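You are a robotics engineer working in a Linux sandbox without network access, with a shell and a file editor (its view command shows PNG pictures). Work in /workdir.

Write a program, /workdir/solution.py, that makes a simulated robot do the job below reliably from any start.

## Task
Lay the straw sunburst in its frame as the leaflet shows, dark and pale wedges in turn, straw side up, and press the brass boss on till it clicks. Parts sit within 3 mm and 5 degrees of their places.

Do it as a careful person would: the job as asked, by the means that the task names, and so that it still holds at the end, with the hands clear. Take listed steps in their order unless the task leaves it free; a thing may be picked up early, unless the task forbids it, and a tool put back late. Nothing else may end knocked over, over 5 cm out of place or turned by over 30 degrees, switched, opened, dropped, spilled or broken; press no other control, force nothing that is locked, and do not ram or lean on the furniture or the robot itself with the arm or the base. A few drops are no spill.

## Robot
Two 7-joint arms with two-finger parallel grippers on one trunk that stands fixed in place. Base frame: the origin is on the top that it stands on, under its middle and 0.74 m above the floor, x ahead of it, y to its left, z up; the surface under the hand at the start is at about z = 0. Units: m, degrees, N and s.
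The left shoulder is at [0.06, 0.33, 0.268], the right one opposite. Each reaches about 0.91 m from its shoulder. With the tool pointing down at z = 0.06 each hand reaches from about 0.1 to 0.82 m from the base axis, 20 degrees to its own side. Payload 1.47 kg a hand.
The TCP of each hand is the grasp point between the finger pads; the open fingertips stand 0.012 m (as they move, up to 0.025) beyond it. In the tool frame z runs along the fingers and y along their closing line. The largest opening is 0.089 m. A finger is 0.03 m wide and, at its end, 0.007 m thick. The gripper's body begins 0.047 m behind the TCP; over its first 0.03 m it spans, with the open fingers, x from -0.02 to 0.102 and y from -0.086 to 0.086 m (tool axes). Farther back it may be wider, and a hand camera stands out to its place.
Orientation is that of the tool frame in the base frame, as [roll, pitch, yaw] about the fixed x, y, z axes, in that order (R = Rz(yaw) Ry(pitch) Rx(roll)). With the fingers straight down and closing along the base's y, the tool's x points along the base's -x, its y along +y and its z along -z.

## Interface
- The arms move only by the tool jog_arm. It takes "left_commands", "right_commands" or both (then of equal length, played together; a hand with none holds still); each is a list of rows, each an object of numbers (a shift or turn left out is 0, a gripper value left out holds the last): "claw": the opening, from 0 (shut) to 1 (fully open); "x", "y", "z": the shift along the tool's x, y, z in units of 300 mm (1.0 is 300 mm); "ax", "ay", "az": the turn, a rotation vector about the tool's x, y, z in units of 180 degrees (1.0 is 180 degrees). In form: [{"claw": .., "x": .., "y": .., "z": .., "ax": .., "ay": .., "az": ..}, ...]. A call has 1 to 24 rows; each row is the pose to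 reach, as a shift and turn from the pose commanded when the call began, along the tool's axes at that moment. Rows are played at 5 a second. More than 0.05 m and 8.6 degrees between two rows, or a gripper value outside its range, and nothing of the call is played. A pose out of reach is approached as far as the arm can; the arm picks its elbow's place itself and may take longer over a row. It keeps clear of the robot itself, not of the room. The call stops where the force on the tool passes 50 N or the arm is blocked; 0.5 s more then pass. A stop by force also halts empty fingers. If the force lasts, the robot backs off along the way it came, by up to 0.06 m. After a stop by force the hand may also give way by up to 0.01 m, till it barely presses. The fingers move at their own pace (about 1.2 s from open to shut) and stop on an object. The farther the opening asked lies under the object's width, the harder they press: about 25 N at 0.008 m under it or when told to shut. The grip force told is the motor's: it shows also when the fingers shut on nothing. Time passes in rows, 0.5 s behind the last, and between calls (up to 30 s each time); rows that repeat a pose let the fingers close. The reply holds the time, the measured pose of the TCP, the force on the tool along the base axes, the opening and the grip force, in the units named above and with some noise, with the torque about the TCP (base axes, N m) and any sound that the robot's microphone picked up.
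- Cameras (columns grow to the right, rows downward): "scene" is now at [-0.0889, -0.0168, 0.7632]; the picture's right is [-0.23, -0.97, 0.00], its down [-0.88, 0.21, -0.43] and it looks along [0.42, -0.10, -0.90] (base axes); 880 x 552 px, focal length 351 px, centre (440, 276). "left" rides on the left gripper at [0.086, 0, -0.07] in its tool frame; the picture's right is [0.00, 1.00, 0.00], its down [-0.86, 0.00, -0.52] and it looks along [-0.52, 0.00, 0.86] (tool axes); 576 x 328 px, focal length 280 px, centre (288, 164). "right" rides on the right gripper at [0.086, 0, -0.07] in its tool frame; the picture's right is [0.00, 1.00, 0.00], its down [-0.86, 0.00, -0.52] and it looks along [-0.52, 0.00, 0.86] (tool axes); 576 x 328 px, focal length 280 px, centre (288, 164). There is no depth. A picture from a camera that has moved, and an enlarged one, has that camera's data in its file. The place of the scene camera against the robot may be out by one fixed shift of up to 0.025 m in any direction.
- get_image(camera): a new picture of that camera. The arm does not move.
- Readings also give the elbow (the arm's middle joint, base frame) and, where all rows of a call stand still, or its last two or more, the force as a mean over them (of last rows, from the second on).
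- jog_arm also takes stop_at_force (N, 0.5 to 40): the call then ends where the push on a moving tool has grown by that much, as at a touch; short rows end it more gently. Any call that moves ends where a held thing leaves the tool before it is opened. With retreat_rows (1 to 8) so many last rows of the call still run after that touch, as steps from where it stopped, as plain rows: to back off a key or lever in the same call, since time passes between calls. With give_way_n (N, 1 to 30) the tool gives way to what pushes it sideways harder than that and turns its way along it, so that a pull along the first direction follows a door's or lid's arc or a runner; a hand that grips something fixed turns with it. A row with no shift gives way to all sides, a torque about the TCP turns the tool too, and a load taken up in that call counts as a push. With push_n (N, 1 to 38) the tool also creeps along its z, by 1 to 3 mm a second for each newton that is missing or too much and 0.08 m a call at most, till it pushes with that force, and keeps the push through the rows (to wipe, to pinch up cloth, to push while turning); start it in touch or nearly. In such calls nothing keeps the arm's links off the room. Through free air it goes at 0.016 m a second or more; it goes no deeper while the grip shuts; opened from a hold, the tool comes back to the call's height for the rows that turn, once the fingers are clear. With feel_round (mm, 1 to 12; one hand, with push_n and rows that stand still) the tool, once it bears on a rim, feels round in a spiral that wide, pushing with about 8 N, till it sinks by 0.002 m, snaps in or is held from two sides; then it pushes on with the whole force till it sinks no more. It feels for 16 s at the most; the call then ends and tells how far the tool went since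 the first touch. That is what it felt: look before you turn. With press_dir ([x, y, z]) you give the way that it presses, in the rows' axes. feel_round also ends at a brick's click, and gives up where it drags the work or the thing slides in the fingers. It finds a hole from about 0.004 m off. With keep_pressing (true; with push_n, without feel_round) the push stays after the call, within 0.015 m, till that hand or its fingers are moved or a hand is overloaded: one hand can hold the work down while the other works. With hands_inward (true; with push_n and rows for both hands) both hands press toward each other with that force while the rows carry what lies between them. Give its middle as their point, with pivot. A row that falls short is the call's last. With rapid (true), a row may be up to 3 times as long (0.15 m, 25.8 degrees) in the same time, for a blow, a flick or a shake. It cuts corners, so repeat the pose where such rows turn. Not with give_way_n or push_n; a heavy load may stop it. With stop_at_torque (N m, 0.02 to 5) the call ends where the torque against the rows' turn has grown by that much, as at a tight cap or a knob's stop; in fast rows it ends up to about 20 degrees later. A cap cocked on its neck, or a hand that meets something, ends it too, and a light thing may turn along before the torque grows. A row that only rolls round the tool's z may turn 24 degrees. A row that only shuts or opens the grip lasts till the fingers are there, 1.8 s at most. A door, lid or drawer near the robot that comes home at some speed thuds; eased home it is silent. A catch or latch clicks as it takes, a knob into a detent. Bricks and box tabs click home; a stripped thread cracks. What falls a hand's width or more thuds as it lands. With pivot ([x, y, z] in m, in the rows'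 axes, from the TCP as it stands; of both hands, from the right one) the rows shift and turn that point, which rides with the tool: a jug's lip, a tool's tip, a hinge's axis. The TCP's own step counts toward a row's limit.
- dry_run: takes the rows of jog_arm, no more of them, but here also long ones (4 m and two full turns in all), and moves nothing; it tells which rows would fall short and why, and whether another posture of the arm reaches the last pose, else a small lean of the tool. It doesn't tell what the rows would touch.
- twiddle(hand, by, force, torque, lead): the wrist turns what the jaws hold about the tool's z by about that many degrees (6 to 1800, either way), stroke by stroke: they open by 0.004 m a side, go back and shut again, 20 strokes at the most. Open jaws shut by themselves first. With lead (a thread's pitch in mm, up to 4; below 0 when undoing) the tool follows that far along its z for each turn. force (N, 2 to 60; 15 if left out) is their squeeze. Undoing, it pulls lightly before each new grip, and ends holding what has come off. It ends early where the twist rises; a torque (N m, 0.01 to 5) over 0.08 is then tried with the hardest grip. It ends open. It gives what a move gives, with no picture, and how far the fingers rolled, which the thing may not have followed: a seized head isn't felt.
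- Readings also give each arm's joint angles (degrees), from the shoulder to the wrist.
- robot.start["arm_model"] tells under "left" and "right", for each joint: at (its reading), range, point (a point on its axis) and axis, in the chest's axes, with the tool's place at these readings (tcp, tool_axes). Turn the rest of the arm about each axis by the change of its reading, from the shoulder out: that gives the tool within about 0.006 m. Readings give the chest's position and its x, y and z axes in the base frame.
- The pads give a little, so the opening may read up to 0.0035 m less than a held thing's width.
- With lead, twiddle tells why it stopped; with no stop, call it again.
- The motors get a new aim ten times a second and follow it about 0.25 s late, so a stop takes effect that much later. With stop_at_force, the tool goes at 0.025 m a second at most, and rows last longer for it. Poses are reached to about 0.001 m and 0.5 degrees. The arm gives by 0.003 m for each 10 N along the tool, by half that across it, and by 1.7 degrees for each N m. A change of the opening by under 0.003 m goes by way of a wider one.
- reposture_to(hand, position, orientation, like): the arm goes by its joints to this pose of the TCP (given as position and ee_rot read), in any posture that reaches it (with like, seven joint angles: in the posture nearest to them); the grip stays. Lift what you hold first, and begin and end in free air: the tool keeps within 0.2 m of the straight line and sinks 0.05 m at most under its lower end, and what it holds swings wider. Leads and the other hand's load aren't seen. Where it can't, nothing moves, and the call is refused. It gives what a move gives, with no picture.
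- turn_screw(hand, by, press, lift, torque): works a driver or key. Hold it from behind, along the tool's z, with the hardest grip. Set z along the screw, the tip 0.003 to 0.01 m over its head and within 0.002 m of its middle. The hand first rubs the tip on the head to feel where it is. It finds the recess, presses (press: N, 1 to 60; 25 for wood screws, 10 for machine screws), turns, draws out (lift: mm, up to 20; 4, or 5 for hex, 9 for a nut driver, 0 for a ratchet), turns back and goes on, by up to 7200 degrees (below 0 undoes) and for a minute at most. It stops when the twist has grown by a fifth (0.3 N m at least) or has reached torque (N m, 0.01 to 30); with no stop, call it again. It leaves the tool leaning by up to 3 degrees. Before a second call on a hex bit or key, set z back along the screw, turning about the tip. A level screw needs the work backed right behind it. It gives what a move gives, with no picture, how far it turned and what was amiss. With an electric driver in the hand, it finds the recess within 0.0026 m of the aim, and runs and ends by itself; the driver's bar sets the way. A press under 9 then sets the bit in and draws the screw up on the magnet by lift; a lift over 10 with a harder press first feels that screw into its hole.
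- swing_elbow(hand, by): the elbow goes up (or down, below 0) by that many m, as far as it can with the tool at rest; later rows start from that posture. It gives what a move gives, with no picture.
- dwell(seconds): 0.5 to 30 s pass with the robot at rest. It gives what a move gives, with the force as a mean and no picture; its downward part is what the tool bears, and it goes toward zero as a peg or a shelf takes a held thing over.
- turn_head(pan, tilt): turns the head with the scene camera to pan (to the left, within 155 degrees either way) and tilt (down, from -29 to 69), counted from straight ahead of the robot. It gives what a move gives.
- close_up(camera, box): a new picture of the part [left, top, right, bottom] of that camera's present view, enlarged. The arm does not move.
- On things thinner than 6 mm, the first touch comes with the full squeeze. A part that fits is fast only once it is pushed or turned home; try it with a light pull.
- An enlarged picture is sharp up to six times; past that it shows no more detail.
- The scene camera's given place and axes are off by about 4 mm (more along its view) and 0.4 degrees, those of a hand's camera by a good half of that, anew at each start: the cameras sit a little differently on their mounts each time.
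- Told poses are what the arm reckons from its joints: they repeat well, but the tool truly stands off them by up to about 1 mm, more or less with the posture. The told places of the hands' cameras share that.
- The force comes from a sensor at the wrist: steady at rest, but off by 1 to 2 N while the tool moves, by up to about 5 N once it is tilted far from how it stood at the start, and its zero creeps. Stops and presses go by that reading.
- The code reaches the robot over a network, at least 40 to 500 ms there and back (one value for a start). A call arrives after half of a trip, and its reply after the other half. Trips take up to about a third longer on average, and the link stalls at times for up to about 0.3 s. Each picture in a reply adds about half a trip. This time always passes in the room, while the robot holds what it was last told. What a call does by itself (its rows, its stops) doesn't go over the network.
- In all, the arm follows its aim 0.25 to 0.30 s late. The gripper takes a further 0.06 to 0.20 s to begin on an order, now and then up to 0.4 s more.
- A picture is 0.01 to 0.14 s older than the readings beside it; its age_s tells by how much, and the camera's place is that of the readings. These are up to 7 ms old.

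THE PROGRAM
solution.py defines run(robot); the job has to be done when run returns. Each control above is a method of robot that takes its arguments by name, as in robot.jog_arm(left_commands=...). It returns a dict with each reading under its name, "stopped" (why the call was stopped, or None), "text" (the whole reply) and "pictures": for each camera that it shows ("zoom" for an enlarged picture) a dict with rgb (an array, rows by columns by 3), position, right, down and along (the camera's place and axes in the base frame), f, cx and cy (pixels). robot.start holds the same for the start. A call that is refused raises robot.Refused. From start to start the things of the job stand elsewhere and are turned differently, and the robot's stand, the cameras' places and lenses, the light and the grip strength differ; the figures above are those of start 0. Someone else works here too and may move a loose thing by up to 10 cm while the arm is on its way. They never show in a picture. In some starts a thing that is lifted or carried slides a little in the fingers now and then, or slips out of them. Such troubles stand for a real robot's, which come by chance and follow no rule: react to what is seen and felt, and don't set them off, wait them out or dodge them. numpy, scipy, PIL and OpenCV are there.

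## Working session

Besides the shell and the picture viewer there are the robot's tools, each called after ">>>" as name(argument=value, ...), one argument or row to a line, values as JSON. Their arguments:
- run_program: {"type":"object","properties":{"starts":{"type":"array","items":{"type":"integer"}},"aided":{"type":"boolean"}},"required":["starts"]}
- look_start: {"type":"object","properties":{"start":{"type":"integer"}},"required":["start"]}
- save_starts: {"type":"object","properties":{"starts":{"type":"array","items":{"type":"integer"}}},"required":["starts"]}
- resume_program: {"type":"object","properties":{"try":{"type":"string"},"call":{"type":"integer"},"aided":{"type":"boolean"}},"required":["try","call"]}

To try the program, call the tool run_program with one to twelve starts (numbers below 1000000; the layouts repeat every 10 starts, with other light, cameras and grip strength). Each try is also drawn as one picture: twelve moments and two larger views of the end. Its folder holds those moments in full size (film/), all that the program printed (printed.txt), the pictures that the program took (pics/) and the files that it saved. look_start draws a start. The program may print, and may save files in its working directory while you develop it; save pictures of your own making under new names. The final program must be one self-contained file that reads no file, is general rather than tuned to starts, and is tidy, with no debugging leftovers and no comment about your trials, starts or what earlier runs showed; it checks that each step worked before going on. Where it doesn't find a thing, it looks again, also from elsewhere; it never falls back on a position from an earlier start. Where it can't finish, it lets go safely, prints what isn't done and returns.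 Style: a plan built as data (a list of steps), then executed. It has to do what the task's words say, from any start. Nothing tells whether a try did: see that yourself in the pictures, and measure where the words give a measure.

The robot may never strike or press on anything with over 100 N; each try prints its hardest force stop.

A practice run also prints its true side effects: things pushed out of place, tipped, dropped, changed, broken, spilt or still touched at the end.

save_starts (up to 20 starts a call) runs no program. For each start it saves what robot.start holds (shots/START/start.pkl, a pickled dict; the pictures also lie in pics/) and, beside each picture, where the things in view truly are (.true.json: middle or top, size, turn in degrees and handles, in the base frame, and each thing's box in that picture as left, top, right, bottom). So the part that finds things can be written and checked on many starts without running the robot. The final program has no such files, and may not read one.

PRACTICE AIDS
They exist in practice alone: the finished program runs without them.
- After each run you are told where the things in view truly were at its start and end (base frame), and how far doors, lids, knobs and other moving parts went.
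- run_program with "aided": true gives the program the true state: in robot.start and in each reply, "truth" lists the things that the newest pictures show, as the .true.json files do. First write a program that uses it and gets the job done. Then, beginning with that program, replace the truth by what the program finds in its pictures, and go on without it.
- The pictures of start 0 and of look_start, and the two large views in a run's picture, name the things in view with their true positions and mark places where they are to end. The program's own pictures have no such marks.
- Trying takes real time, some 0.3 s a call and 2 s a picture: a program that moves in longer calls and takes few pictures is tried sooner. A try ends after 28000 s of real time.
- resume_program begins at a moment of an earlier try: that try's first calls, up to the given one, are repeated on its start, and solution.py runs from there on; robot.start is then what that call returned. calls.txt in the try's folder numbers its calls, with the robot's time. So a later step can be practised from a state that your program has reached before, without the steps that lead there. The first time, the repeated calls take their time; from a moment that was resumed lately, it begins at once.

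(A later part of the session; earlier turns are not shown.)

```bash
cd /workdir; cat src/e_arm.py src/f_grip.py
```

```text
# ---------------------------------------------------------------------------------------------
# The arms
# ---------------------------------------------------------------------------------------------

FULL_OPENING = 0.089
DOWN = np.diag([1.0, -1.0, -1.0, 1.0])
POLE = whole([prism(rectangle(-0.06, 0.09, -0.035, 0.035), 0.07, 0.13), prism(circle(0.055, 12), 0, 0.8)])
ARM_FOOT = prism(circle(0.066, 12), 0, 0.30)
TURNING_PLACES = [(x, y) for x in np.arange(0.25, 0.56, 0.05) for y in np.arange(-0.65, 0.66, 0.05)]


class Trouble(Exception):
    """Something didn't go as planned; the step may be tried again."""


def hand_at(x, y, z, heading):
    """A tool pose with the fingers down and the camera standing out toward `heading`."""
    return pose(x, y, z, heading) @ DOWN


def raised(place, by):
    return pose(z=by) @ place


def at_height(place, z):
    return raised(place, z - place[2, 3])


def finger_points(opening):
    """Points on the ends of both fingers, in the tool's axes."""
    layers = ((0.0, 0.0075), (0.008, 0.0075), (0.016, 0.012), (0.030, 0.014))
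    return np.vstack([stacked(dotted(rectangle(-0.015, 0.015, opening / 2, opening / 2 + thick) * (1, s), 0.003),
                              tip_length(opening) - up) for up, thick in layers for s in (1, -1)])


def hand_points(opening):
    """Points on the whole hand with its camera and wrist, in the tool's axes."""
    knuckle, finger = max(0.06, 0.042 + opening / 2), opening / 2 + 0.012
    return np.vstack([stacked(dotted(rectangle(-0.016, 0.016, -finger, finger), 0.02), 0.025, -0.01),
                      stacked(dotted(rectangle(-0.022, 0.022, -knuckle, knuckle), 0.03), -0.047, -0.08),
                      stacked(dotted(rectangle(-0.022, 0.104, -0.05, 0.05), 0.03), -0.047, -0.08),
                      stacked(dotted(rectangle(-0.042, 0.104, -0.05, 0.05), 0.03), -0.09, -0.13),
                      stacked(circle(0.055, 12), -0.17, -0.21, -0.25, -0.30)])


def swept(a, b, turn):
    """Poses that lead straight from a to b while turning so far about the vertical."""
    count = int(abs(turn) // 80) + 1
    lean = step_between(pose(yaw=turn) @ a, b) * (0, 0, 0, 1, 1, 1)
    poses = []
    for share in np.arange(1, count + 1) / count:
        place = pose(yaw=turn * share) @ a @ motion(lean * share)
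        place[:3, 3] = a[:3, 3] + (b[:3, 3] - a[:3, 3]) * share
        poses.append(place)
    return poses


def in_steps(poses, pace):
    """The way through some poses, cut into rows of at most `pace` metres and 8 degrees."""
    way = []
    for a, b in zip(poses, poses[1:]):
        step = step_between(a, b)
        count = int(max(np.linalg.norm(step[:3]) / pace, np.linalg.norm(step[3:]) / 8.0)) + 1
        way += [a @ motion(step * k / count) for k in range(1, count + 1)]
    return way


class Arm:
    """One arm with its gripper and camera."""

    REST = hand_at(0.34, 0.0, 0.30, 0.0)
    PARKED, PARK_BEARING = hand_at(0.46, 0.0, 0.38, 0.0), 80.0

    def __init__(self, robot, side):
        self.robot, self.side, self.reading = robot, side, robot.start
        self.sign = 1 if side == "right" else -1
        self.base = pose(*np.add(robot.start["chest position"], robot.start["arm_model"][side]["point"][0])[:2])
        self.mount, self.frame = np.eye(4), None
        self.parked, self.heard = False, ""

    def read(self, name):
        return np.array(self.reading[f"{self.side}_{name}"], float)

    @property
    def tool(self):
        place = np.eye(4)
        place[:3, :3] = Rotation.from_euler("xyz", self.read("ee_rot"), degrees=True).as_matrix()
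        place[:3, 3] = self.read("position")
        return place

    @property
    def opening(self):
        return float(self.read("opening"))

    def look(self):
        data = self.robot.get_image(camera=self.side)["pictures"][self.side]
        return Picture(data, self.mount, self.tool, self.opening)

    # -- Planning

    def bearing(self, place):
        """The direction in which a pose lies from the arm's base."""
        x, y = place[:2, 3] - self.base[:2, 3]
        return np.degrees(np.arctan2(y, x))

    def twist(self, tool):
        """About the angle that the last joint has at a tool pose."""
        return wrapped(self.bearing(tool) - yaw_of(tool))

    def may_reach(self, tool):
        """A quick guess, ahead of a dry run."""
        return 0.19 < apart(tool @ pose(z=-0.27), self.base) < 0.82 and abs(self.twist(tool)) < 168

    def route(self, goal, points, obstacles, start=None):
        """Poses that take some points on the tool to a goal clear of obstacles, or None."""
        if start is None:
            start = self.tool
            wound = 360 * round((self.sign * self.read("joint angles")[6] - self.twist(start)) / 360)
        else:
            wound = 0
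        turn = self.bearing(goal) - self.bearing(start) + self.twist(start) + wound - self.twist(goal)

        def margins(poses):
            poses = np.array(poses)
            cloud = points @ poses[:, :3, :3].transpose(0, 2, 1) + poses[:, None, :3, 3]
            wrist = np.linalg.norm(poses[:, :2, 3] - 0.27 * poses[:, :2, 2] - self.base[:2, 3], axis=1)
            return np.array([wrist - 0.21] + [room_for(cloud, [obstacle]) for obstacle in obstacles]).T

        def ways():
            yield swept(start, goal, turn)
            ends, height = np.array([start[:2, 3], goal[:2, 3]]), (start[2, 3] + goal[2, 3]) / 2
            for spot in sorted(TURNING_PLACES, key=lambda spot: np.linalg.norm(ends - spot, axis=1).sum()):
                before, after = start.copy(), goal.copy()
                before[:3, 3] = after[:3, 3] = (*spot, height)
                yield [before] + swept(before, after, turn) + [goal]

        needed = np.minimum(margins([start, goal]).min(0) - 0.003, 0.025)
        return next((way for way in ways() if (margins(in_steps([start] + way, 0.03)) >= needed).all()), None)

    def can_follow(self, poses, opening):
        try:
            return "every row is in reach" in self.robot.dry_run(**self.rows(poses, opening))["text"]
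        except self.robot.Refused:
            return False

    # -- Moving

    def rows(self, poses, opening):
        rows, turn = [], np.zeros(3)
        for target in poses:
            shift, short = np.split(step_between(self.tool, target), 2)
            turn = short + 360 * unit(short) * round((turn - short) @ unit(short) / 360)
            rows.append(dict(zip(("x", "y", "z", "ax", "ay", "az"), np.r_[shift / 0.3, turn / 180].tolist())))
            if opening is not None:
                rows[-1]["claw"] = float(np.clip(opening / FULL_OPENING, 0.0, 1.0))
        return {f"{self.side}_commands": rows}

    def play(self, poses, opening=None, **options):
        """Run through up to 24 poses; returns why the call was stopped, or None."""
        try:
            self.reading = self.robot.jog_arm(**self.rows(poses, opening), **options)
        except self.robot.Refused as refusal:
            raise Trouble(f"a move was refused ({refusal})") from refusal
        self.heard += "".join(line for line in self.reading["text"].splitlines() if line.startswith("heard"))
        return self.reading["stopped"]

    def move(self, poses, opening=None, pace=0.04, **options):
        """Go through some poses, or raise Trouble."""
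        way = in_steps([self.tool] + poses, pace)
        for first in range(0, len(way), 20):
            part = way[first:first + 20]
            stop = self.play(part, opening, **options)
            if stop or np.linalg.norm(self.tool[:3, 3] - part[-1][:3, 3]) > 0.006:
                raise Trouble(f"the {self.side} arm stopped short ({stop})")

    def settle(self, target):
        """Go to a pose close by, as exactly as the motors can."""
        for _ in range(3):
            self.move([target], pace=0.006)
            error = step_between(self.tool, target)
            if np.linalg.norm(error[:2]) < 0.0003 and abs(error[5]) < 0.25:
                return

    def feel_down(self, target, pace=0.001, force=3.0):
        """Go down toward a pose till something is touched; returns how far above it the tool ends."""
        way = in_steps([self.tool, target], pace)
        for first in range(0, len(way), 24):
            if self.play(way[first:first + 24], stop_at_force=force):
                break
        return self.tool[2, 3] - target[2, 3]

    def set_opening(self, opening):
        self.play([self.tool] * 2, opening)

    def rest(self, parked=False):
        """Take up a plain posture high over the table: facing ahead, or parked out to the side."""
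        target, posture = self.base @ self.REST, [0.0, -27.0, 0.0, 131.0, 0.0, 76.0, 0.0]
        if parked:
            target = self.base @ pose(yaw=-self.sign * self.PARK_BEARING) @ self.PARKED
            posture = [-self.PARK_BEARING, -8.0, 0.0, 97.0, 0.0, 90.0, 0.0]
        angles = Rotation.from_matrix(target[:3, :3]).as_euler("xyz", degrees=True)
        try:
            self.reading = self.robot.reposture_to(hand=self.side, position=target[:3, 3].tolist(),
                                                   orientation=angles.tolist(), like=posture)
        except self.robot.Refused as refusal:
            raise Trouble(f"the {self.side} arm can't take up a plain posture ({refusal})") from refusal
        self.parked = parked

    @property
    def askew(self):
        """Whether the elbow has drifted far to one side."""
        return np.abs(self.read("joint angles")[[2, 4]]).max() > 45.0


# ---------------------------------------------------------------------------------------------
# Grips
# ---------------------------------------------------------------------------------------------

PAD_HALF = 0.015


@dataclass(eq=False)
class Grip:
    """A way to take a part. A rough grip, slanted or leaning, only serves to move it to a better place.

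    `tool` is the tool's pose in the axes of the part as it lies and `span` the part's width across
    the fingers then; `held` is the part's pose in the tool's axes once the fingers have squared it.
    """
    tool: np.ndarray
    span: float
    held: np.ndarray
    cost: float
    rough: bool
    attitude: tuple


def tool_on(shape, centre, heading, lean, height):
    """The pose of the tool whose fingertips straddle a part at some point, and the width there."""
    stance = pose(*centre, 0.0, heading)
    outline = carried(inverse(stance), stacked(dotted(shape.outline, 0.0005), 0.0))
    across = outline[np.abs(outline[:, 0]) <= PAD_HALF, 1]
    span, height = np.ptp(across), height + PAD_HALF * abs(np.sin(np.radians(lean)))
    stance = stance @ pose(y=(across.max() + across.min()) / 2, z=height)
    return stance @ motion([0, 0, 0, 0, lean, 0]) @ pose(z=tip_length(min(span, FULL_OPENING))) @ DOWN, span


@cache
def grips_for(shape, rough):
    """The square or the rough grips on a part, best first.

    A wedge tapers, so the pads pinch it with their edges: `along` is how far from its centre of mass.
    """
    if shape is BOSS:
        stances = [((0.0, 0.0), heading, heading, 0.0) for heading in range(0, 360, 15)]
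    else:
        last = min(shape.outline[1:3, 0].min() - 0.003, 0.021)
        stances = [((along - PAD_HALF, np.mean(shape.sides_at(along))), end + slant, end,
                    abs(along) / 0.008 + abs(slant) / 15 + end / 120)
                   for along in np.arange(-0.024, last, 0.008 if rough else 0.004)
                   for end in (0, 180) for slant in (range(-60, 61, 15) if rough else [0])]
    height = max(0.0017, 0.4 * shape.finger_height) if rough else shape.finger_height
    grips = []
    for centre, heading, squared, cost in stances:
        for lean in (0, 8, -8, 16, -16, 24, -24, 32, -32) if rough else [0]:
            tool, span = tool_on(shape, centre, heading, lean, height)
            held = inverse(tool_on(shape, centre, squared, lean, height)[0])
            if span < FULL_OPENING - 0.010:
                grips.append(Grip(tool, span, held, cost + abs(lean) / 8, rough, (heading, lean)))
    return sorted(grips, key=lambda grip: grip.cost)


def finger_room(tool, opening, scene):
    """How far the fingers stay off those solids of a scene that stand higher than their tips."""
    points = carried(tool, finger_points(opening))
    lowest = points[:, 2].min()
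    near = [(solid, place) for solid, place in scene
            if apart(place, tool) < 0.25 and carried(place, solid.corners)[:, 2].max() > lowest]
    return room_for(points, near) if near else np.inf


def opening_for(tool, span, scene):
    """The opening with which the fingers best go down round a part, and the least room they then have."""
    choices = []
    for margin in (0.006, 0.004, 0.0025):
        opening = min(span + 2 * margin, FULL_OPENING)
        choices.append((opening, min(margin, finger_room(tool, opening, scene))))
        if choices[-1][1] >= margin:
            break
    return max(choices, key=lambda choice: choice[1])


def part_points(shape, place):
    """Points round the foot and the top of a part."""
    return carried(place, stacked(dotted(shape.outline, 0.01), 0.0, shape.height))
```

```bash
cd /workdir; head -c 29000 src/g_job.py
```

```text
# ---------------------------------------------------------------------------------------------
# The job
# ---------------------------------------------------------------------------------------------

HUB = "hub"                 # the boss's place, as a cell's number is a wedge's
LOOK_RISE = 0.07            # a part is looked at from this far above its grip
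CARRY_HEIGHT = 0.042        # of a carried part's underside: just over the hub's pin
RELEASE = 0.005             # the fingers open by this much to let go
HEAD_VIEWS = ((0, 64), (-15, 58), (15, 58), (-30, 64), (30, 64))
SEARCH_PLACES = [pose(x, y) for y in (-0.62, -0.42, -0.14, 0.14, 0.38) for x in (0.20, 0.50)]
SPARE_PLACES = [pose(x, y) for x in np.arange(0.18, 0.55, 0.02) for y in np.arange(-0.62, 0.39, 0.02)]


def levelled(place):
    return pose(*place[:3, 3], yaw_of(place))


@dataclass
class Hold:
    """A part in a hand: its pose in the tool's axes, and the opening when that was last measured."""
    arm: Arm
    shape: object
    held: np.ndarray
    opening: float

    @property
    def place(self):
        return self.arm.tool @ self.held

    @property
    def points(self):
        return np.vstack([hand_points(self.opening), part_points(self.shape, self.held)])

    def tool_for(self, place):
        return place @ inverse(self.held)


@dataclass
class Choice:
    """How a part is to be taken."""
    arm: Arm
    grip: Grip
    tool: np.ndarray
    opening: float
    cost: float


class Job:
    """What is known of the table, and the steps that work on it."""

    def __init__(self, robot):
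        self.robot = robot
        self.arms = [Arm(robot, "right"), Arm(robot, "left")]
        self.frame = self.leaflet = self.hold = None
        self.frame_in_scene = None      # the frame's pose as the scene camera has it
        self.loose = []                 # sightings of the parts that aren't in their places yet
        self.laid = {}                  # by cell, each laid wedge's pose in the frame's axes

    # -- What stands where

    def obstacles(self):
        """The tall things that the hands have to keep off."""
        scene = POLE + [(ARM_FOOT, arm.base) for arm in self.arms]
        if self.leaflet is not None:
            scene += [(LEAFLET, self.leaflet), (WALL, pose(*self.leaflet[:2, 3]))]
        return scene

    def wedges(self, but=None):
        """The laid wedges, in the frame's axes."""
        return [(shape_for(cell).solid, place) for cell, place in self.laid.items() if cell != but]

    def panel(self, but=None):
        """The frame with the wedges laid so far, in the frame's axes."""
        return whole(FRAME_SOLIDS) + self.wedges(but)

    def low_things(self, frame, but=None):
        return moved(self.panel(), frame) + [(part.shape.solid, part.place) for part in self.loose if part is not but]

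    def over_frame(self, point, margin=0.0):
        x, y, _ = carried(inverse(self.frame), point)
        return abs(x) < HALF_X + RIM_WIDTH + margin and abs(y) < HALF_Y + RIM_WIDTH + margin

    def levels_at(self, point):
        """The heights at which a part may lie at a point; none where the hands can't get."""
        if point[0] < -0.2 or all(apart(pose(*point), arm.base) > 0.8 for arm in self.arms):
            return ()
        return (0.0, FLOOR, RIB_TOP, RIM_TOP) if self.over_frame(point) else (0.0,)

    def seat_for(self, cell, arm, held, frame):
        """The pose that a part is to have. The boss is round, so it is turned to suit the arm."""
        if cell == HUB:
            return pose(*frame[:2, 3], frame[2, 3] + HUB_TOP, arm.bearing(frame) - yaw_of(inverse(held)))
        return frame @ seat_of(cell)

    # -- Getting about

    def travel(self, arm, goal, opening=None):
        """Take a hand, with what it may hold, to a pose."""
        points = self.hold.points if self.hold else hand_points(max(arm.opening, opening or 0.0))
        way = arm.route(goal, points, self.obstacles())
        if way is None:
            raise Trouble(f"the {arm.side} hand has no clear way")
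        arm.move(way, opening, pace=0.03 if self.hold else 0.045)

    def straighten(self, arm, parked=False):
        """Bring an arm to a plain posture."""
        if not arm.parked:
            try:
                self.travel(arm, arm.base @ arm.REST)
            except Trouble:
                arm.move([at_height(arm.tool, arm.REST[2, 3])])
        arm.rest(parked)

    def park(self, but=None):
        """Swing the arms out to their sides."""
        for arm in reversed(self.arms):
            if arm is not but and not arm.parked:
                self.straighten(arm, parked=True)

    def use(self, arm):
        self.park(but=arm)
        if arm.parked or arm.askew:
            self.straighten(arm)

    def arms_for(self, place):
        """Both arms, the better one for a place first. The right one is nearer the frame."""
        return sorted(self.arms, key=lambda arm: apart(arm.base, place) - 0.12 * arm.sign)

    # -- Looking

    def scene_picture(self):
        return Picture(self.robot.get_image(camera="scene")["pictures"]["scene"])

    def overviews(self):
        """Pictures of the whole table from all three cameras, with the arms out of the way."""
        self.park()
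        picture = self.scene_picture()
        picture.camera = self.frame @ inverse(self.frame_in_scene) @ picture.camera
        yield picture
        for arm in self.arms:
            yield arm.look()

    def look_at(self, place):
        """A hand camera's picture of a place."""
        arm = self.arms_for(place)[0]
        self.use(arm)
        distance = np.clip(apart(arm.base, place), 0.28, 0.68)
        for back, aside, twist in product((0.0, 0.05, 0.10, 0.15), (0, 20, -20, 40, -40), (0, 90, -90, 135, -135)):
            view = arm.base @ pose(yaw=arm.bearing(place) + aside) @ hand_at(distance - back, 0, 0.20, twist)
            if room_for(carried(view, hand_points(FULL_OPENING)), self.obstacles()) > 0.025:
                self.travel(arm, view, FULL_OPENING)
                return arm.look()
        raise Trouble("a place can't be looked at")

    def note(self, picture):
        """Bring the list of loose parts up to date with a picture; returns the parts in it."""
        leaflet = [(LEAFLET, self.leaflet)]
        fixed = leaflet + moved(self.wedges(), self.frame)
        found = (find_parts(picture, SHAPES, fixed, self.levels_at)
                 + find_parts(picture, [BOSS], leaflet + whole(FRAME_SOLIDS, self.frame), self.levels_at))
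        kept = [old for old in self.loose if not is_gone(picture, old, fixed)
                and not any(new.overlaps(old) and new.doubt < max(old.doubt, 0.0012) for new in found)]
        self.loose = kept + [new for new in found if not any(new.overlaps(old) for old in kept)]
        dev_stock(self, picture, found)  # DEV
        return found

    def search(self):
        """More and more pictures of the table."""
        yield from self.overviews()
        doubtful = sorted((part for part in self.loose if part.doubt > 0.0012), key=lambda part: -part.doubt)
        for place in SEARCH_PLACES + [part.place for part in doubtful]:
            with suppress(Trouble):
                yield self.look_at(place)

    def find(self, shape):
        """A loose part of some shape. If none is known, the table is searched for one."""
        pictures = self.search()
        while not (parts := [part for part in self.loose if part.shape is shape]):
            picture = next(pictures, None)
            if picture is None:
                raise Trouble("it isn't to be seen")
            self.note(picture)
        return min(parts, key=lambda part: part.doubt - self.over_frame(part.place[:3, 3]))

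    def inspect(self, arm, part):
        """Measure a part from close by, wherever near its old place it is now."""
        picture = arm.look()
        found = [new.place for new in self.note(picture)
                 if new.shape is part.shape and apart(new.place, part.place) < 0.15]
        fits = []
        for guess in found + [part.place]:
            lifted = guess[2, 3] > 0.002
            spread = (0.01, 0.01, 0.004, 5.0, 5.0, 10.0) if lifted else LEVEL
            fit = fit_pose([picture], whole([part.shape.solid]), guess, moved(self.panel(), arm.frame), spread)
            dev('fit', fit.support, fit.count, mm(step_between(guess, fit.place)))  # DEV
            if fit.support > 0.7 and fit.count > 15:
                fits.append(fit)
        if not fits:
            if part in self.loose:
                self.loose.remove(part)
            raise Trouble("it isn't where it was")
        best = min(fits, key=lambda fit: apart(fit.place, part.place) - 0.1 * fit.support)
        seen = Sighting(part.shape, best.place, 0.0005)
        self.loose = [other for other in self.loose if not other.overlaps(seen)] + [seen]
        return seen

    def frame_in(self, picture, arm, rest=(), but=None):
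        """The frame's pose as one picture of a hand camera shows it."""
        fit = fit_pose([picture], self.panel(but), arm.frame, rest, (0.002, 0.002, 0.001, 0.05, 0.05, 0.5), (4, 3, 2))
        dev('frame', fit.support, fit.count, mm(step_between(arm.frame, fit.place)))  # DEV
        return fit.place if fit.support > 0.45 and fit.count > 60 and apart(fit.place, arm.frame) < 0.003 else arm.frame

    def measure_hold(self):
        """Measure how the part lies in the fingers; returns the frame's pose in the same picture."""
        hold, arm = self.hold, self.hold.arm
        self.check_hold()
        picture, panel = arm.look(), moved(self.panel(), arm.frame)
        guess, body = hold.place, whole([hold.shape.solid])
        if hold.shape is BOSS:
            spread = (0.003, 0.001, 0.003, 0.2, 1.0, 1e-3)
        else:
            spread = (0.003, 0.001, 0.001, 0.2, 0.8, 3.0)
            guess = guess @ pose(x=(hold.opening - arm.opening) / hold.shape.taper)
        fit = fit_pose([picture], body, guess, panel, spread)
        if fit.support < 0.8:
            slides = [motion([x, 0, z, 0, pitch, 0]) for x in (0, 0.003, -0.003, 0.007, -0.007)
                      for z, pitch in ((0, 0), (-0.003, 0), (0.003, 0), (0, 6), (0, -6))]
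            other = max((fit_pose([picture], body, guess @ slide, panel, spread) for slide in slides),
                        key=lambda fit: fit.support)
            fit = other if other.support > fit.support + 0.08 else fit
        dev('held', fit.support, fit.count, mm(step_between(hold.place, fit.place)), 'tilt', tilt_of(fit.place), 'op', arm.opening * 1e3)  # DEV
        if fit.support < 0.55:
            raise Trouble("it can't be made out in the fingers")
        hold.held, hold.opening = inverse(arm.tool) @ fit.place, arm.opening
        return self.frame_in(picture, arm, [(hold.shape.solid, fit.place)])

    # -- Taking a part

    def choices(self, arm, part, cell, rough, tried):
        """The grips that an arm may have room and reach for, best first."""
        obstacles, around = self.obstacles(), self.low_things(arm.frame, but=part)
        panel, choices = moved(self.panel(), arm.frame), []
        for grip in grips_for(part.shape, rough):
            tool = levelled(part.place) @ grip.tool
            ends = [tool] if rough else [tool, self.seat_for(cell, arm, grip.held, arm.frame) @ grip.tool]
            crowded = any(apart(tool, other.base) < 0.2 for other in self.arms if other is not arm)
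            if crowded or not all(arm.may_reach(end) for end in ends):
                continue
            hand = room_for(carried(tool, hand_points(grip.span + 0.012)), obstacles)
            if hand < 0.006:
                continue
            opening, room = opening_for(tool, grip.span, around)
            seat_room = np.inf if rough else finger_room(ends[1], grip.span + RELEASE, panel)
            if room < 0.0012 or seat_room < 0.0003:
                continue
            wants = [(0.004 - room) / 0.001, (0.002 - seat_room) / 0.001, (0.02 - hand) / 0.005,
                     (0.215 - apart(tool @ pose(z=-0.27), arm.base)) / 0.008, 2 * tried.count(grip)]
            wants += [(abs(arm.twist(end)) - 140) / 15 for end in ends]
            choices.append(Choice(arm, grip, tool, opening, grip.cost + np.maximum(wants, 0).sum()))
        # What one grip can't reach, most of the others at the same attitude can't either.
        ranks = Counter()
        for choice in sorted(choices, key=lambda choice: choice.cost):
            choice.cost += ranks[choice.grip.attitude]
            ranks[choice.grip.attitude] += 1
        return sorted(choices, key=lambda choice: choice.cost)[:30]

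    def trip(self, choice, part, cell):
        """The whole way of a hand that takes a part and, with a square grip, lays it; or None."""
        arm, hand = choice.arm, hand_points(choice.opening)
        way = arm.route(raised(choice.tool, LOOK_RISE), hand, self.obstacles())
        lifted = raised(choice.tool, CARRY_HEIGHT)
        onward = []
        if not choice.grip.rough:
            seat = self.seat_for(cell, arm, choice.grip.held, arm.frame)
            points = np.vstack([hand, part_points(part.shape, choice.grip.held)])
            onward = arm.route(at_height(seat, CARRY_HEIGHT) @ choice.grip.tool, points, self.obstacles(), lifted)
            onward = onward and onward + [seat @ choice.grip.tool]
        return None if way is None or onward is None else way + [choice.tool, lifted] + onward

    def choose(self, part, cell, tried, before=None):
        """The best way to take a part that a dry run bears out, keeping to an earlier choice if that is good."""
        kinds = list(product((False, True), self.arms_for(part.place)))
        if before:
            kinds.sort(key=lambda kind: kind != (before.grip.rough, before.arm))
        for rough, arm in kinds:
            choices = self.choices(arm, part, cell, rough, tried)
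            if before:
                choices.sort(key=lambda choice: choice.cost - 2 * (choice.grip.attitude == before.grip.attitude))
            dev('choices', arm.side, rough, len(choices))  # DEV
            for prepare in (self.use, self.straighten) if choices else ():
                prepare(arm)
                for choice in choices:
                    trip = self.trip(choice, part, cell)
                    if trip and arm.can_follow(trip, choice.opening):
                        dev('chosen', choice.cost, choice.grip.attitude, 'grip', mm(step_between(DOWN, choice.grip.tool))[:3], 'open', (choice.opening - choice.grip.span) * 1e3, 'twist', arm.twist(choice.tool))  # DEV
                        return choice
                    dev('no', trip is not None, choice.cost, choice.grip.attitude)  # DEV
        raise Trouble("no hand can get at it")

    def approach(self, shape, cell, tried):
        """Bring a hand over a part of some shape; returns the part as seen from there, and the choice of grip."""
        part = self.find(shape)
        dev('part', shape.name, mm(step_between(np.eye(4), part.place)), part.doubt * 1e3)  # DEV
        choice = self.choose(part, cell, tried)
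        for _ in range(5):
            arm = choice.arm
            self.travel(arm, raised(choice.tool, LOOK_RISE), choice.opening)
            old, part = part, self.inspect(arm, part)
            choice = self.choose(part, cell, tried, choice if part.overlaps(old) else None)
            away = step_between(arm.tool, raised(choice.tool, LOOK_RISE))
            if choice.arm is arm and np.linalg.norm(away[:3]) < 0.025 and np.linalg.norm(away[3:]) < 20:
                return part, choice
        raise Trouble("it doesn't keep its place")

    def take(self, part, choice):
        """Grip a part and lift it."""
        arm, grip = choice.arm, choice.grip
        arm.move([raised(choice.tool, 0.027)], choice.opening, pace=0.02)
        if abs(arm.opening - choice.opening) > 0.0015:
            arm.set_opening(choice.opening)
        arm.settle(raised(choice.tool, 0.025))
        if arm.feel_down(choice.tool, pace=0.003, force=4.0) > 0.0025:
            raise Trouble("the fingers met something on the way down")
        held = inverse(arm.tool) @ part.place
        arm.set_opening(0.0)
        dev('gripped', grip.span * 1e3, arm.opening * 1e3, mm(step_between(choice.tool, arm.tool)), arm.read('joint angles'))  # DEV
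        if not (0.004 if grip.rough else grip.span - 0.004) < arm.opening < grip.span + 0.004:
            arm.set_opening(choice.opening)
            raise Trouble("the fingers didn't get it")
        # The pads have drawn the part to the middle between them.
        held = grip.held if grip.rough else pose(y=(grip.held - held)[1, 3]) @ held
        self.loose.remove(part)
        self.hold = Hold(arm, part.shape, held, arm.opening)
        arm.move([raised(arm.tool, max(CARRY_HEIGHT - part.place[2, 3], 0.015))], pace=0.012)
        self.check_hold()

    def holds_on(self):
        return self.hold.arm.opening > max(0.004, self.hold.opening - 0.012)

    def check_hold(self):
        if not self.holds_on():
            raise Trouble("it has left the fingers")

    # -- Putting a part down

    def release(self):
        """Let go and rise clear; returns where the part was left."""
        hold, arm = self.hold, self.hold.arm
        place, self.hold = hold.place, None
        arm.set_opening(min(max(arm.opening, hold.opening) + RELEASE, FULL_OPENING))
        arm.move([raised(arm.tool, 0.024)], pace=0.006)
        arm.move([raised(arm.tool, 0.035)], FULL_OPENING if self.over_frame(place[:3, 3]) else None, pace=0.012)
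        return place

    def set_aside(self):
        """Put the held part down on a free patch of the table, where a square grip is easy."""
        hold, arm = self.hold, self.hold.arm
        points = np.vstack([finger_points(hold.opening + 0.02)[::6], part_points(hold.shape, hold.held)])
        things, obstacles, spots = self.low_things(arm.frame), self.obstacles(), []
        for spot in SPARE_PLACES:
            if 0.27 < apart(spot, arm.base) < 0.7 and not self.over_frame(spot[:3, 3], 0.03):
                for twist in (0, 60, -60):
                    place = pose(*spot[:2, 3], 0, arm.bearing(spot) + twist - yaw_of(inverse(hold.held)))
                    spots.append(hold.tool_for(place))
        spots = np.array(spots)

        def clouds(local):
            return local @ spots[:, :3, :3].transpose(0, 2, 1) + spots[:, None, :3, 3]

        room = np.minimum(room_for(clouds(points) * (1, 1, 0) + (0, 0, 0.004), things),
                          room_for(clouds(hold.points), obstacles) - 0.01)
        merit = np.minimum(room, 0.035) - 0.04 * np.linalg.norm(spots[:, :2, 3] - arm.tool[:2, 3], axis=1)
        tool = spots[merit.argmax()]
        dev('aside', mm(step_between(np.eye(4), tool @ hold.held)), room[merit.argmax()] * 1e3)  # DEV
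        self.travel(arm, raised(tool, CARRY_HEIGHT))
        self.put_down()

    def put_down(self):
        """Lower the held part where it is till it bears, and let go."""
        hold, arm = self.hold, self.hold.arm
        floor = raised(arm.tool, -hold.place[2, 3] - 0.004)
        left = arm.feel_down(floor, pace=0.002)
        dev('put down', left * 1e3 - 4)  # DEV
        place = self.release()
        self.loose.append(Sighting(hold.shape, at_height(levelled(place), 0.0), 0.003))

    def let_go(self):
        """Set a held part aside, if there is one, and get the hands clear of the table."""
        if self.hold:
            arm = self.hold.arm
            arm.set_opening(0.0)
            with suppress(Trouble):
                self.check_hold()
                arm.move([raised(arm.tool, max(CARRY_HEIGHT - self.hold.place[2, 3], 0.0))], pace=0.01)
                self.set_aside()
        if self.hold and self.holds_on():
            self.put_down()
        elif self.hold:
            dev('fallen', mm(step_between(np.eye(4), self.hold.place)))  # DEV
            self.hold = None
        for arm in self.arms:
            if arm.tool[2, 3] < 0.08:
                arm.move([at_height(arm.tool, 0.08)], pace=0.015)

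    def recover(self):
        """After trouble: let go, and see how things lie under the hand."""
        self.let_go()
        for arm in self.arms:
            if not arm.parked:
                arm.move([at_height(arm.tool, max(arm.tool[2, 3], 0.14))], FULL_OPENING)
                self.note(arm.look())

    def retry(self, name, attempt, times=8):
        """Repeat an attempt till it tells that it is done."""
        for _ in range(times):
            try:
                if attempt():
                    return
            except Trouble as trouble:
                print(f"{name}: {trouble}.")
                with suppress(Trouble):
                    self.recover()
        raise Trouble("all attempts failed")

    def bring(self, shape, cell, tried):
        """Bring a part over its place; tells whether it is there, or has only been moved to a better one."""
        self.let_go()
        part, choice = self.approach(shape, cell, tried)
        arm, grip = choice.arm, choice.grip
        tried.append(grip)
        self.take(part, choice)
        if grip.rough:
            self.set_aside()
            return False
        self.travel(arm, self.hold.tool_for(at_height(self.seat_for(cell, arm, grip.held, arm.frame), CARRY_HEIGHT)))
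        return True

    def line_up(self, cell, frame, height, outward=0.0):
        """The tool's pose that holds the part at some height over its seat."""
        hold = self.hold
        seat = self.seat_for(cell, hold.arm, hold.held, frame) @ pose(x=outward)
        return hold.tool_for(raised(seat, height))

    def seat_wedge(self, cell):
        """Lower the held wedge past the hub and the rim into its cell."""
        hold, arm = self.hold, self.hold.arm
        over_hub, over_rim = HUB_TOP - FLOOR + 0.004, RIM_TOP - FLOOR + 0.004
        for nudge in (-0.0003, -0.0010, 0.0003):
            frame = self.measure_hold()
            seated = self.line_up(cell, frame, 0.0)
            if tilt_of(seated) > 6 or finger_room(seated, hold.opening + 0.003, moved(self.panel(), frame)) < -0.0005:
                raise Trouble("it has slid too far in the fingers")
            arm.settle(self.line_up(cell, frame, over_hub, 0.0012))
            left = arm.feel_down(self.line_up(cell, frame, over_rim, 0.0012), pace=0.002)
            if left < 0.002:
                for _ in range(3):
                    frame = self.measure_hold()
                    target = self.line_up(cell, frame, over_rim, nudge)
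                    step = step_between(arm.tool, target)
                    arm.settle(target)
                    if np.linalg.norm(step[:2]) < 0.0025 and np.linalg.norm(step[3:]) < 1.5:
                        break
                left = arm.feel_down(self.line_up(cell, frame, -0.003, nudge)) - 0.003
            else:
                left += over_rim
            dev('down', left * 1e3, mm(step_between(self.line_up(cell, frame, 0, nudge), arm.tool)), arm.read('joint angles'))  # DEV
            if left < 0.002:
                return
            arm.move([self.line_up(cell, frame, over_hub + 0.004, 0.0006)], pace=0.005)
        raise Trouble("it doesn't go down into its cell")

    def check_wedge(self, cell, pictures, arm):
        """Tell whether a wedge lies in its cell; if it doesn't, it counts as loose again."""
        shape, body = shape_for(cell), whole([shape_for(cell).solid])
        self.laid.pop(cell, None)
        frame = self.frame_in(pictures[0], arm, moved(body, arm.frame @ seat_of(cell)))
        seat, panel = frame @ seat_of(cell), moved(self.panel(), frame)
        fit = fit_pose(pictures, body, seat, panel, (0.003, 0.003, 1e-6, 1e-3, 1e-3, 3.0), (5, 3, 2))
        x, y, _, _, _, turn = step_between(seat, fit.place)
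        dev('seated', cell, fit.support, fit.count, mm(step_between(seat, fit.place)))  # DEV
        if fit.support > 0.65 and fit.count > 20 and abs(x + 0.0003) < 0.002 and abs(y) < 0.0014 and abs(turn) < 1.5:
            self.laid[cell] = inverse(frame) @ fit.place
            return True
        self.loose.append(Sighting(shape, fit.place, 0.002))
        return False

    # -- The plan's steps

    def survey(self):
        """Find the frame and the leaflet."""
        self.park()
        for pan, tilt in HEAD_VIEWS:
            self.robot.turn_head(pan=pan, tilt=tilt)
            picture = self.scene_picture()
            self.frame_in_scene = find_frame(picture, lift=0.03)
            if self.frame_in_scene is not None:
                picture.camera = raised(picture.camera, -self.frame_in_scene[2, 3])
                leaflet = find_leaflet(picture)
                if leaflet is not None:
                    self.frame, self.leaflet = at_height(self.frame_in_scene, 0.0), at_height(leaflet, 0.0)
                    return
        raise Trouble("the frame or the leaflet isn't to be seen")

    def sight_in(self, index):
        """Look at the frame from all round with one hand, which also tells how its camera truly sits."""
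        arm = self.arms[index]
        self.use(arm)
        for extra in (0.0, 0.03, 0.06):
            pictures, frame = [], None
            for twist, aside, height in ((-135, 0, 0.15), (-45, 0.03, 0.10), (45, -0.03, 0.10), (135, 0, 0.10)):
                centre = pose(*(self.frame if frame is None else frame)[:2, 3], 0, arm.bearing(self.frame) + twist)
                self.travel(arm, centre @ hand_at(0.03, aside, height + extra, 0), FULL_OPENING)
                pictures.append(arm.look())
                frame = find_frame(pictures[-1]) if frame is None else frame
            if frame is not None:
                fit, mount = calibrate(pictures, whole(FRAME_SOLIDS), frame, np.eye(4))
                dev('calibrated', arm.side, fit.support, fit.count, mm(step_between(np.eye(4), fit.place)), mm(step_between(np.eye(4), mount)))  # DEV
                if fit.support > 0.6:
                    arm.frame, arm.mount = fit.place, mount
                    self.leaflet = fit.place @ inverse(self.frame) @ self.leaflet
                    self.frame = fit.place
                    return
        raise Trouble(f"the {arm.side} hand's camera can't make out the frame")

    def take_stock(self):
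        for picture in self.overviews():
            self.note(picture)

    def lay(self, cell):
        shape, tried = shape_for(cell), []

        def attempt():
            if not self.bring(shape, cell, tried):
                return False
            arm = self.hold.arm
            self.seat_wedge(cell)
            self.release()
            if not self.check_wedge(cell, [arm.look()], arm):
                raise Trouble("it doesn't lie in its cell")
            return True

        dev('=====', cell)  # DEV
        self.retry(f"The wedge for cell {cell}", attempt)

    def set_boss(self):
        """Put the boss on the hub's pin."""
        tried, over_pin = [], PIN_TOP - HUB_TOP + 0.003

        def attempt():
            if not self.bring(BOSS, HUB, tried):
                return False
            hold, arm = self.hold, self.hold.arm
            for _ in range(3):
                for _ in range(2):
                    frame = self.measure_hold()
                    arm.settle(self.line_up(HUB, frame, over_pin))
                left = arm.feel_down(self.line_up(HUB, frame, 0.0))
                dev('boss down', left * 1e3)  # DEV
                if left > 0.003:
                    arm.play([arm.tool] * 10, push_n=8, feel_round=2)
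                    dev('felt', arm.reading['stopped'], mm(step_between(self.line_up(HUB, frame, 0.0), arm.tool)))  # DEV
                frame = self.measure_hold()
                dev('boss at', mm(step_between(frame, hold.place)))  # DEV
                if hold.place[2, 3] - frame[2, 3] < HUB_TOP + 0.004 and apart(hold.place, frame) < 0.003:
                    self.release()
                    return True
                arm.move([raised(arm.tool, 0.006)], pace=0.003)
            raise Trouble("it doesn't go onto the pin")

        dev('===== boss')  # DEV
        self.retry("The boss", attempt)

    def press_boss(self):
        """Press on the boss with shut fingers till it clicks."""
        arm = self.arms_for(self.frame)[0]
        self.use(arm)
        home = hand_at(*arm.frame[:2, 3], HUB_TOP + BOSS_HEIGHT + tip_length(0.0), arm.bearing(arm.frame))
        self.travel(arm, raised(home, 0.04))
        arm.set_opening(0.0)
        arm.move([raised(home, 0.011)], pace=0.01)
        left = arm.feel_down(raised(home, -0.002)) - 0.002
        for force in (20, 30, 38):
            arm.play([arm.tool] * 10, push_n=force)
            dev('press', force, left * 1e3, mm(step_between(home, arm.tool)), [a.heard for a in self.arms])  # DEV
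            if any("snap" in each.heard or "click" in each.heard for each in self.arms):
                break
        arm.move([raised(home, 0.04)], pace=0.01)

    def clear_hands(self):
        self.let_go()
        
```

```bash
cd /workdir; tail -c +28900 src/g_job.py; echo -----; cat devtail.py; echo ----; cat build.sh; echo ----; cat dev.py; echo ----; cat lg.sh; ls runs; ls runs/014_start0 | head; ls runs/014_start0/pics | wc -l
```

```text
 arm.move([raised(home, 0.04)], pace=0.01)

    def clear_hands(self):
        self.let_go()
        self.park()


# The leaflet's steps 2 to 5: the dark wedges first, then the pale ones between them.
LEAFLET_STEPS = ((1, 15, 13, 11), (7, 9, 3, 5), (2, 0, 14, 12), (4, 6, 8, 10))

PLAN = [("find the frame and the leaflet", Job.survey),
        ("sight in the left hand", Job.sight_in, 1),
        ("sight in the right hand", Job.sight_in, 0),
        ("find the parts", Job.take_stock),
        *[(f"lay the {'dark' if cell % 2 else 'pale'} wedge of cell {cell}", Job.lay, cell)
          for cells in LEAFLET_STEPS for cell in cells],
        ("put the boss on", Job.set_boss),
        ("press the boss till it clicks", Job.press_boss),
        ("clear the hands", Job.clear_hands)]


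def run(robot):
    robot = Spy(robot)  # DEV
    job = Job(robot)
    for index, (_, step, *arguments) in enumerate(PLAN):
        try:
            step(job, *arguments)
        except Trouble as trouble:
            with suppress(Trouble):
                job.clear_hands()
            print(f"Stopped: {trouble}. Not done: {'; '.join(name for name, *_ in PLAN[index:])}.")
            return
    print("The sunburst is laid and the boss has clicked home.")
-----


np.set_printoptions(precision=2,suppress=True,linewidth=200)
def mm(step): return np.r_[step[:3]*1e3,step[3:]]
CLOCK=[0,0,'']
def dev(*a): print(f'[{CLOCK[0]:.0f}s #{CLOCK[1]} {CLOCK[2]}]',*[round(float(x),2) if isinstance(x,(float,np.floating)) else x for x in a])
def dev_stock(job,picture,found):
    dev('stock',len(job.loose),'found',' '.join(f"{s.shape.name.split()[-1]}({s.place[0,3]*1e3:.0f},{s.place[1,3]*1e3:.0f},{s.place[2,3]*1e3:.0f},{yaw_of(s.place):.0f};{s.doubt*1e3:.1f})" for s in found))
class Spy:
    STD=('clock','left_','right_','chest','head pan','right joints','left joints','taken')
    def __init__(s,r): s.r=r; s.start=r.start; s.Refused=r.Refused
    def __getattr__(s,n):
        f=getattr(s.r,n)
        def g(**k):
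            CLOCK[1]+=1
            o=f(**k); CLOCK[0]=o.get('clock',CLOCK[0])
            if n=='dry_run':
                if 'every row' not in o['text']: dev('  dry:',o['text'][:130].replace('\n',' '))
            elif n not in ('close_up','get_image'):
                for l in o['text'].split('\n'):
                    if not l.startswith(s.STD) and 'changed by as much' not in l and 'the force' not in l[:60]: dev('  >>',n,l[:200])
            return o
        return g
----
#!/bin/bash
# build.sh dev | final
cd /workdir
if [ "$1" = final ]; then cat src/*.py | grep -v '# DEV' > solution.py; else cat src/*.py devtail.py > solution.py; fi
python -m py_compile solution.py && python -m pyflakes solution.py 2>/dev/null | head
----
import glob,json,pickle,time,sys
src=''.join(open(f).read() for f in sorted(glob.glob('/workdir/src/*.py')))
exec(compile(src,'solution','exec'))
np.set_printoptions(precision=2,suppress=True,linewidth=170)
CAM_IN_TOOL=np.eye(4); CAM_IN_TOOL[:3,:3]=Rotation.from_matrix(np.array([[0,1,0],[-.855,0,-.5186],[-.5186,0,.855]]).T).as_matrix(); CAM_IN_TOOL[:3,3]=[.0854,0,-.07]
def raw(path):
    c=json.load(open(path[:-4]+'.json')); c['rgb']=cv2.imread(path)[:,:,::-1].copy(); return c
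def pic(path,mount=np.eye(4),opening=0.0887):
    c=raw(path); p=Picture(c,mount)
    if 'scene' in path or opening is None: return p
    return Picture(c,mount,p.told@inverse(CAM_IN_TOOL),opening)
def draw(p,scene=(),matches=(),k=2,img=None):
    im=cv2.resize(p.rgb[:,:,::-1].astype(np.uint8),None,fx=k,fy=k,interpolation=cv2.INTER_CUBIC) if img is None else img
    for s,T in list(scene):
        for a,b in p.project(carried(T,s.edges)):
            cv2.line(im,tuple(np.round((a*k-.5)*16).astype(int).tolist()),tuple(np.round((b*k-.5)*16).astype(int).tolist()),(255,0,255),1,cv2.LINE_AA,4)
    for m in matches:
        for q,e in zip(m.pixels,m.errors()):
            cv2.circle(im,tuple((q*k).astype(int).tolist()),1,(0,255,0) if abs(e)<1 else (0,0,255),-1)
    return im
def sheet(ims,n,path='/workdir/tmp/a.png'):
    ims=list(ims)
    while len(ims)%n: ims.append(ims[0]*0)
    cv2.imwrite(path,np.vstack([np.hstack(ims[i:i+n]) for i in range(0,len(ims),n)]))
def mm(step): return np.r_[step[:3]*1e3,step[3:]]
----
#!/bin/bash
# lg.sh RUN : brief log
grep -v -E '\] (stock|frame|choices|no |fit )' runs/$1*/printed.txt | cut -c1-${2:-170}
002_start1
003_start0
004_start0
005_start0
006_start0
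007_start0
008_start0
009_start0
010_start1
011_start1
012_start0
013_start0
014_start0
calls.txt
film
film.png
pics
printed.txt
solution.py
400
```

```bash
cd /workdir; sed -n 575,640p runs/014_start0/calls.txt | cut -c1-220; ls runs/014_start0/pics | sed -n '150,200p'
```

```text
575 1093.0 s jog_arm
576 1094.2 s jog_arm
577 1095.3 s jog_arm
578 1097.3 s jog_arm
579 1097.7 s get_image
580 1099.5 s jog_arm
581 1100.6 s jog_arm
582 1101.7 s jog_arm
583 1105.8 s jog_arm
584 1107.6 s jog_arm
585 1109.5 s jog_arm
586 1111.6 s jog_arm
587 1112.0 s get_image
588 1118.4 s jog_arm
589 1120.2 s jog_arm
590 1123.7 s reposture_to
591 1127.3 s reposture_to
592 1127.6 s dry_run
593 1132.2 s jog_arm
594 1132.6 s get_image
595 1133.4 s dry_run
596 1134.9 s jog_arm
597 1136.2 s jog_arm
598 1137.5 s jog_arm
599 1138.7 s jog_arm
600 1141.5 s jog_arm
601 1143.5 s jog_arm
602 1145.3 s jog_arm
603 1148.2 s jog_arm
604 1149.5 s jog_arm
605 1150.7 s jog_arm
606 1152.0 s jog_arm
607 1152.4 s get_image
608 1155.7 s jog_arm
609 1159.2 s reposture_to
610 1159.6 s get_image
611 1160.2 s get_image
612 1160.8 s get_image
613 1164.4 s reposture_to
614 1168.0 s jog_arm
615 1168.4 s get_image
616 1171.8 s jog_arm
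617 1172.2 s get_image
618 1175.3 s jog_arm
619 1175.7 s get_image
620 1178.6 s jog_arm
621 1179.0 s get_image
622 1182.2 s jog_arm
623 1182.6 s get_image
624 1185.9 s jog_arm
625 1186.3 s get_image
626 1188.9 s jog_arm
627 1191.7 s reposture_to
628 1195.2 s reposture_to
629 1197.7 s jog_arm
630 1198.1 s get_image
631 1201.5 s jog_arm
632 1205.1 s reposture_to
633 1208.7 s reposture_to
634 1212.0 s jog_arm
635 1212.4 s get_image
636 1216.6 s jog_arm
637 1219.3 s reposture_to
638 1222.9 s reposture_to
639 1224.6 s jog_arm
640 1225.0 s get_image
510_left.png
513_left.json
513_left.png
523_left.json
523_left.png
533_left.json
533_left.png
536_left.json
536_left.png
545_left.json
545_left.png
548_left.json
548_left.png
556_left.json
556_left.png
564_right.json
564_right.png
574_right.json
574_right.png
579_right.json
579_right.png
585_right.json
585_right.png
588_right.json
588_right.png
597_right.json
597_right.png
603_left.json
603_left.png
617_left.json
617_left.png
629_left.json
629_left.png
634_left.json
634_left.png
642_left.json
642_left.png
650_right.json
650_right.png
663_right.json
663_right.png
666_scene.json
666_scene.png
667_right.json
667_right.png
668_left.json
668_left.png
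671_right.json
671_right.png
673_right.json
673_right.png
```

```bash
cd /workdir; ./lg.sh 014 150 | awk '/===== 4/,/===== 8/' | head -60; grep -c . runs/01[234]*/printed.txt; grep -n -i "left the\|slid\|keep its" runs/01[0-4]*/printed.txt | cut -c1-200
```

```text
[832s #434 ] ===== 4
[832s #434 ] part pale wedge 4 [376.5 275.    0.    0.    0.  178. ] 3.24
[844s #438 ] chosen 1.5 (180, 0) grip [-15.    -0.   -35.77] open 12.0 twist -7.48
[846s #441 ] chosen 1.5 (180, 0) grip [-15.    -0.   -35.77] open 12.0 twist -7.63
[858s #447 ] gripped 35.89 35.6 [-0.25 -0.22 -0.63 -0.    0.1   0.16] [  3.2  -1.1   6.4 156.4   0.2  24.6   7.4]
[863s #450 ] held 0.83 76 [-1.97  0.07  3.08  0.02  3.12  0.07] tilt 3.14 op 35.6
The wedge for cell 4: it has slid too far in the fingers.
[867s #452 ] aside [300.   180.     0.     0.     0.   148.25] 44.11
[877s #454 ] put down 3.19
[884s #459 ] part pale wedge 4 [300.96 180.03   0.     0.     0.   147.75] 1.42
[884s #460 ] chosen 2.0 (180, 0) grip [-19.   -0.  -35.9] open 12.0 twist 0.35
[887s #463 ] chosen 2.0 (180, 0) grip [-19.   -0.  -35.9] open 12.0 twist 0.36
[898s #469 ] gripped 34.19 34.0 [-0.19 -0.45 -0.3   0.2  -0.   -0.02] [ 16.1  -7.4  17.1 163.3   4.8  23.8  -3.6]
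[903s #472 ] held 0.74 64 [-1.77  0.48  1.3  -0.01  1.78  0.31] tilt 1.79 op 34.0
The wedge for cell 4: it has slid too far in the fingers.
[908s #474 ] aside [300.   180.     0.     0.     0.   148.31] 43.74
[916s #476 ] put down 1.78
[924s #481 ] part pale wedge 4 [300.25 181.25   0.     0.     0.   148.25] 1.44
[924s #482 ] chosen 2.0 (180, 0) grip [-11.   -0.  -35.6] open 12.0 twist 0.01
[926s #485 ] chosen 2.0 (180, 0) grip [-11.   -0.  -35.6] open 12.0 twist 0.11
[936s #490 ] gripped 37.8 37.3 [ 0.35 -0.17 -0.2   0.2   0.1  -0.07] [ 16.6  -8.8  16.9 164.9   5.9  23.5  -4. ]
[941s #493 ] held 0.88 35 [ 1.99 -0.27 -0.55  0.02  0.08  0.03] tilt 0.22 op 37.3
[945s #496 ] held 0.82 32 [ 0.04 -0.   -0.2   0.   -0.12 -0.21] tilt 0.35 op 37.3
[954s #500 ] down -0.62 [ 0.15  0.03  0.62  0.13 -0.14  0.27] [ 33.1  17.7  25.2 130.5 -14.   34.  -21.1]
[960s #504 ] seated 4 0.98 113 [-1.43  0.37 -0.    0.   -0.   -0.04]
[960s #504 ] ===== 6
[960s #504 ] part pale wedge 6 [ 390.75   66.25    0.     -0.     -0.   -179.75] 2.83
[971s #508 ] chosen 0.0 (0, 0) grip [-15.    -1.5  -36.49] open 12.0 twist -131.44
[978s #512 ] chosen 0.0 (0, 0) grip [-15.    -1.5  -36.49] open 12.0 twist -132.06
[990s #518 ] gripped 20.25 20.3 [-0.1  -0.02 -0.51 -0.3   0.3   0.14] [  33.2   28.7   15.1  113.4  -10.8   39.2 -124.7]
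[994s #521 ] held 0.91 136 [ 0.49 -0.49 -0.3  -0.02  0.48  0.07] tilt 0.61 op 20.3
[1000s #526 ] held 0.9 151 [-0.2   0.54 -0.15 -0.04  0.13 -0.03] tilt 0.34 op 20.3
[1008s #530 ] down 2.38 [ 0.1   0.34 -2.37  0.19  0.07 -0.02] [ 36.9  -7.9  16.4 160.8   7.1  26.7 -83.4]
[1010s #532 ] held 0.9 136 [-0.37 -0.1  -0.22 -0.04  0.33 -0.09] tilt 0.27 op 20.3
[1014s #535 ] held 0.92 157 [ 0.36 -0.01 -0.33 -0.05 -0.14  0.16] tilt 0.18 op 20.3
[1022s #539 ] down 1.07 [ 0.57 -0.49 -1.06 -0.1  -0.01 -0.08] [ 37.1  -7.9  16.3 161.2   7.3  26.2 -83.5]
[1027s #543 ] seated 6 1.0 38 [-0.5   0.32  0.   -0.    0.   -0.13]
[1027s #543 ] ===== 8
runs/012_start0/printed.txt:144
runs/013_start0/printed.txt:964
runs/014_start0/printed.txt:490
runs/013_start0/printed.txt:240:The wedge for cell 7: it doesn't keep its place.
runs/013_start0/printed.txt:382:The wedge for cell 7: it doesn't keep its place.
runs/013_start0/printed.txt:456:The wedge for cell 7: it doesn't keep its place.
runs/013_start0/printed.txt:598:The wedge for cell 7: it doesn't keep its place.
runs/013_start0/printed.txt:740:The wedge for cell 7: it doesn't keep its place.
runs/013_start0/printed.txt:814:The wedge for cell 7: it doesn't keep its place.
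runs/013_start0/printed.txt:888:The wedge for cell 7: it doesn't keep its place.
runs/013_start0/printed.txt:962:The wedge for cell 7: it doesn't keep its place.
runs/014_start0/printed.txt:277:The wedge for cell 4: it has slid too far in the fingers.
runs/014_start0/printed.txt:292:The wedge for cell 4: it has slid too far in the fingers.
runs/014_start0/printed.txt:374:[1148s #603 ]   >> jog_arm stopped in row 11 (right hand): the held thing left the tool; the commanded pose is now the measured one
runs/014_start0/printed.txt:375:The wedge for cell 10: the right arm stopped short (stopped in row 11 (right hand): the held thing left the tool; the commanded pose is now the measured one).
```

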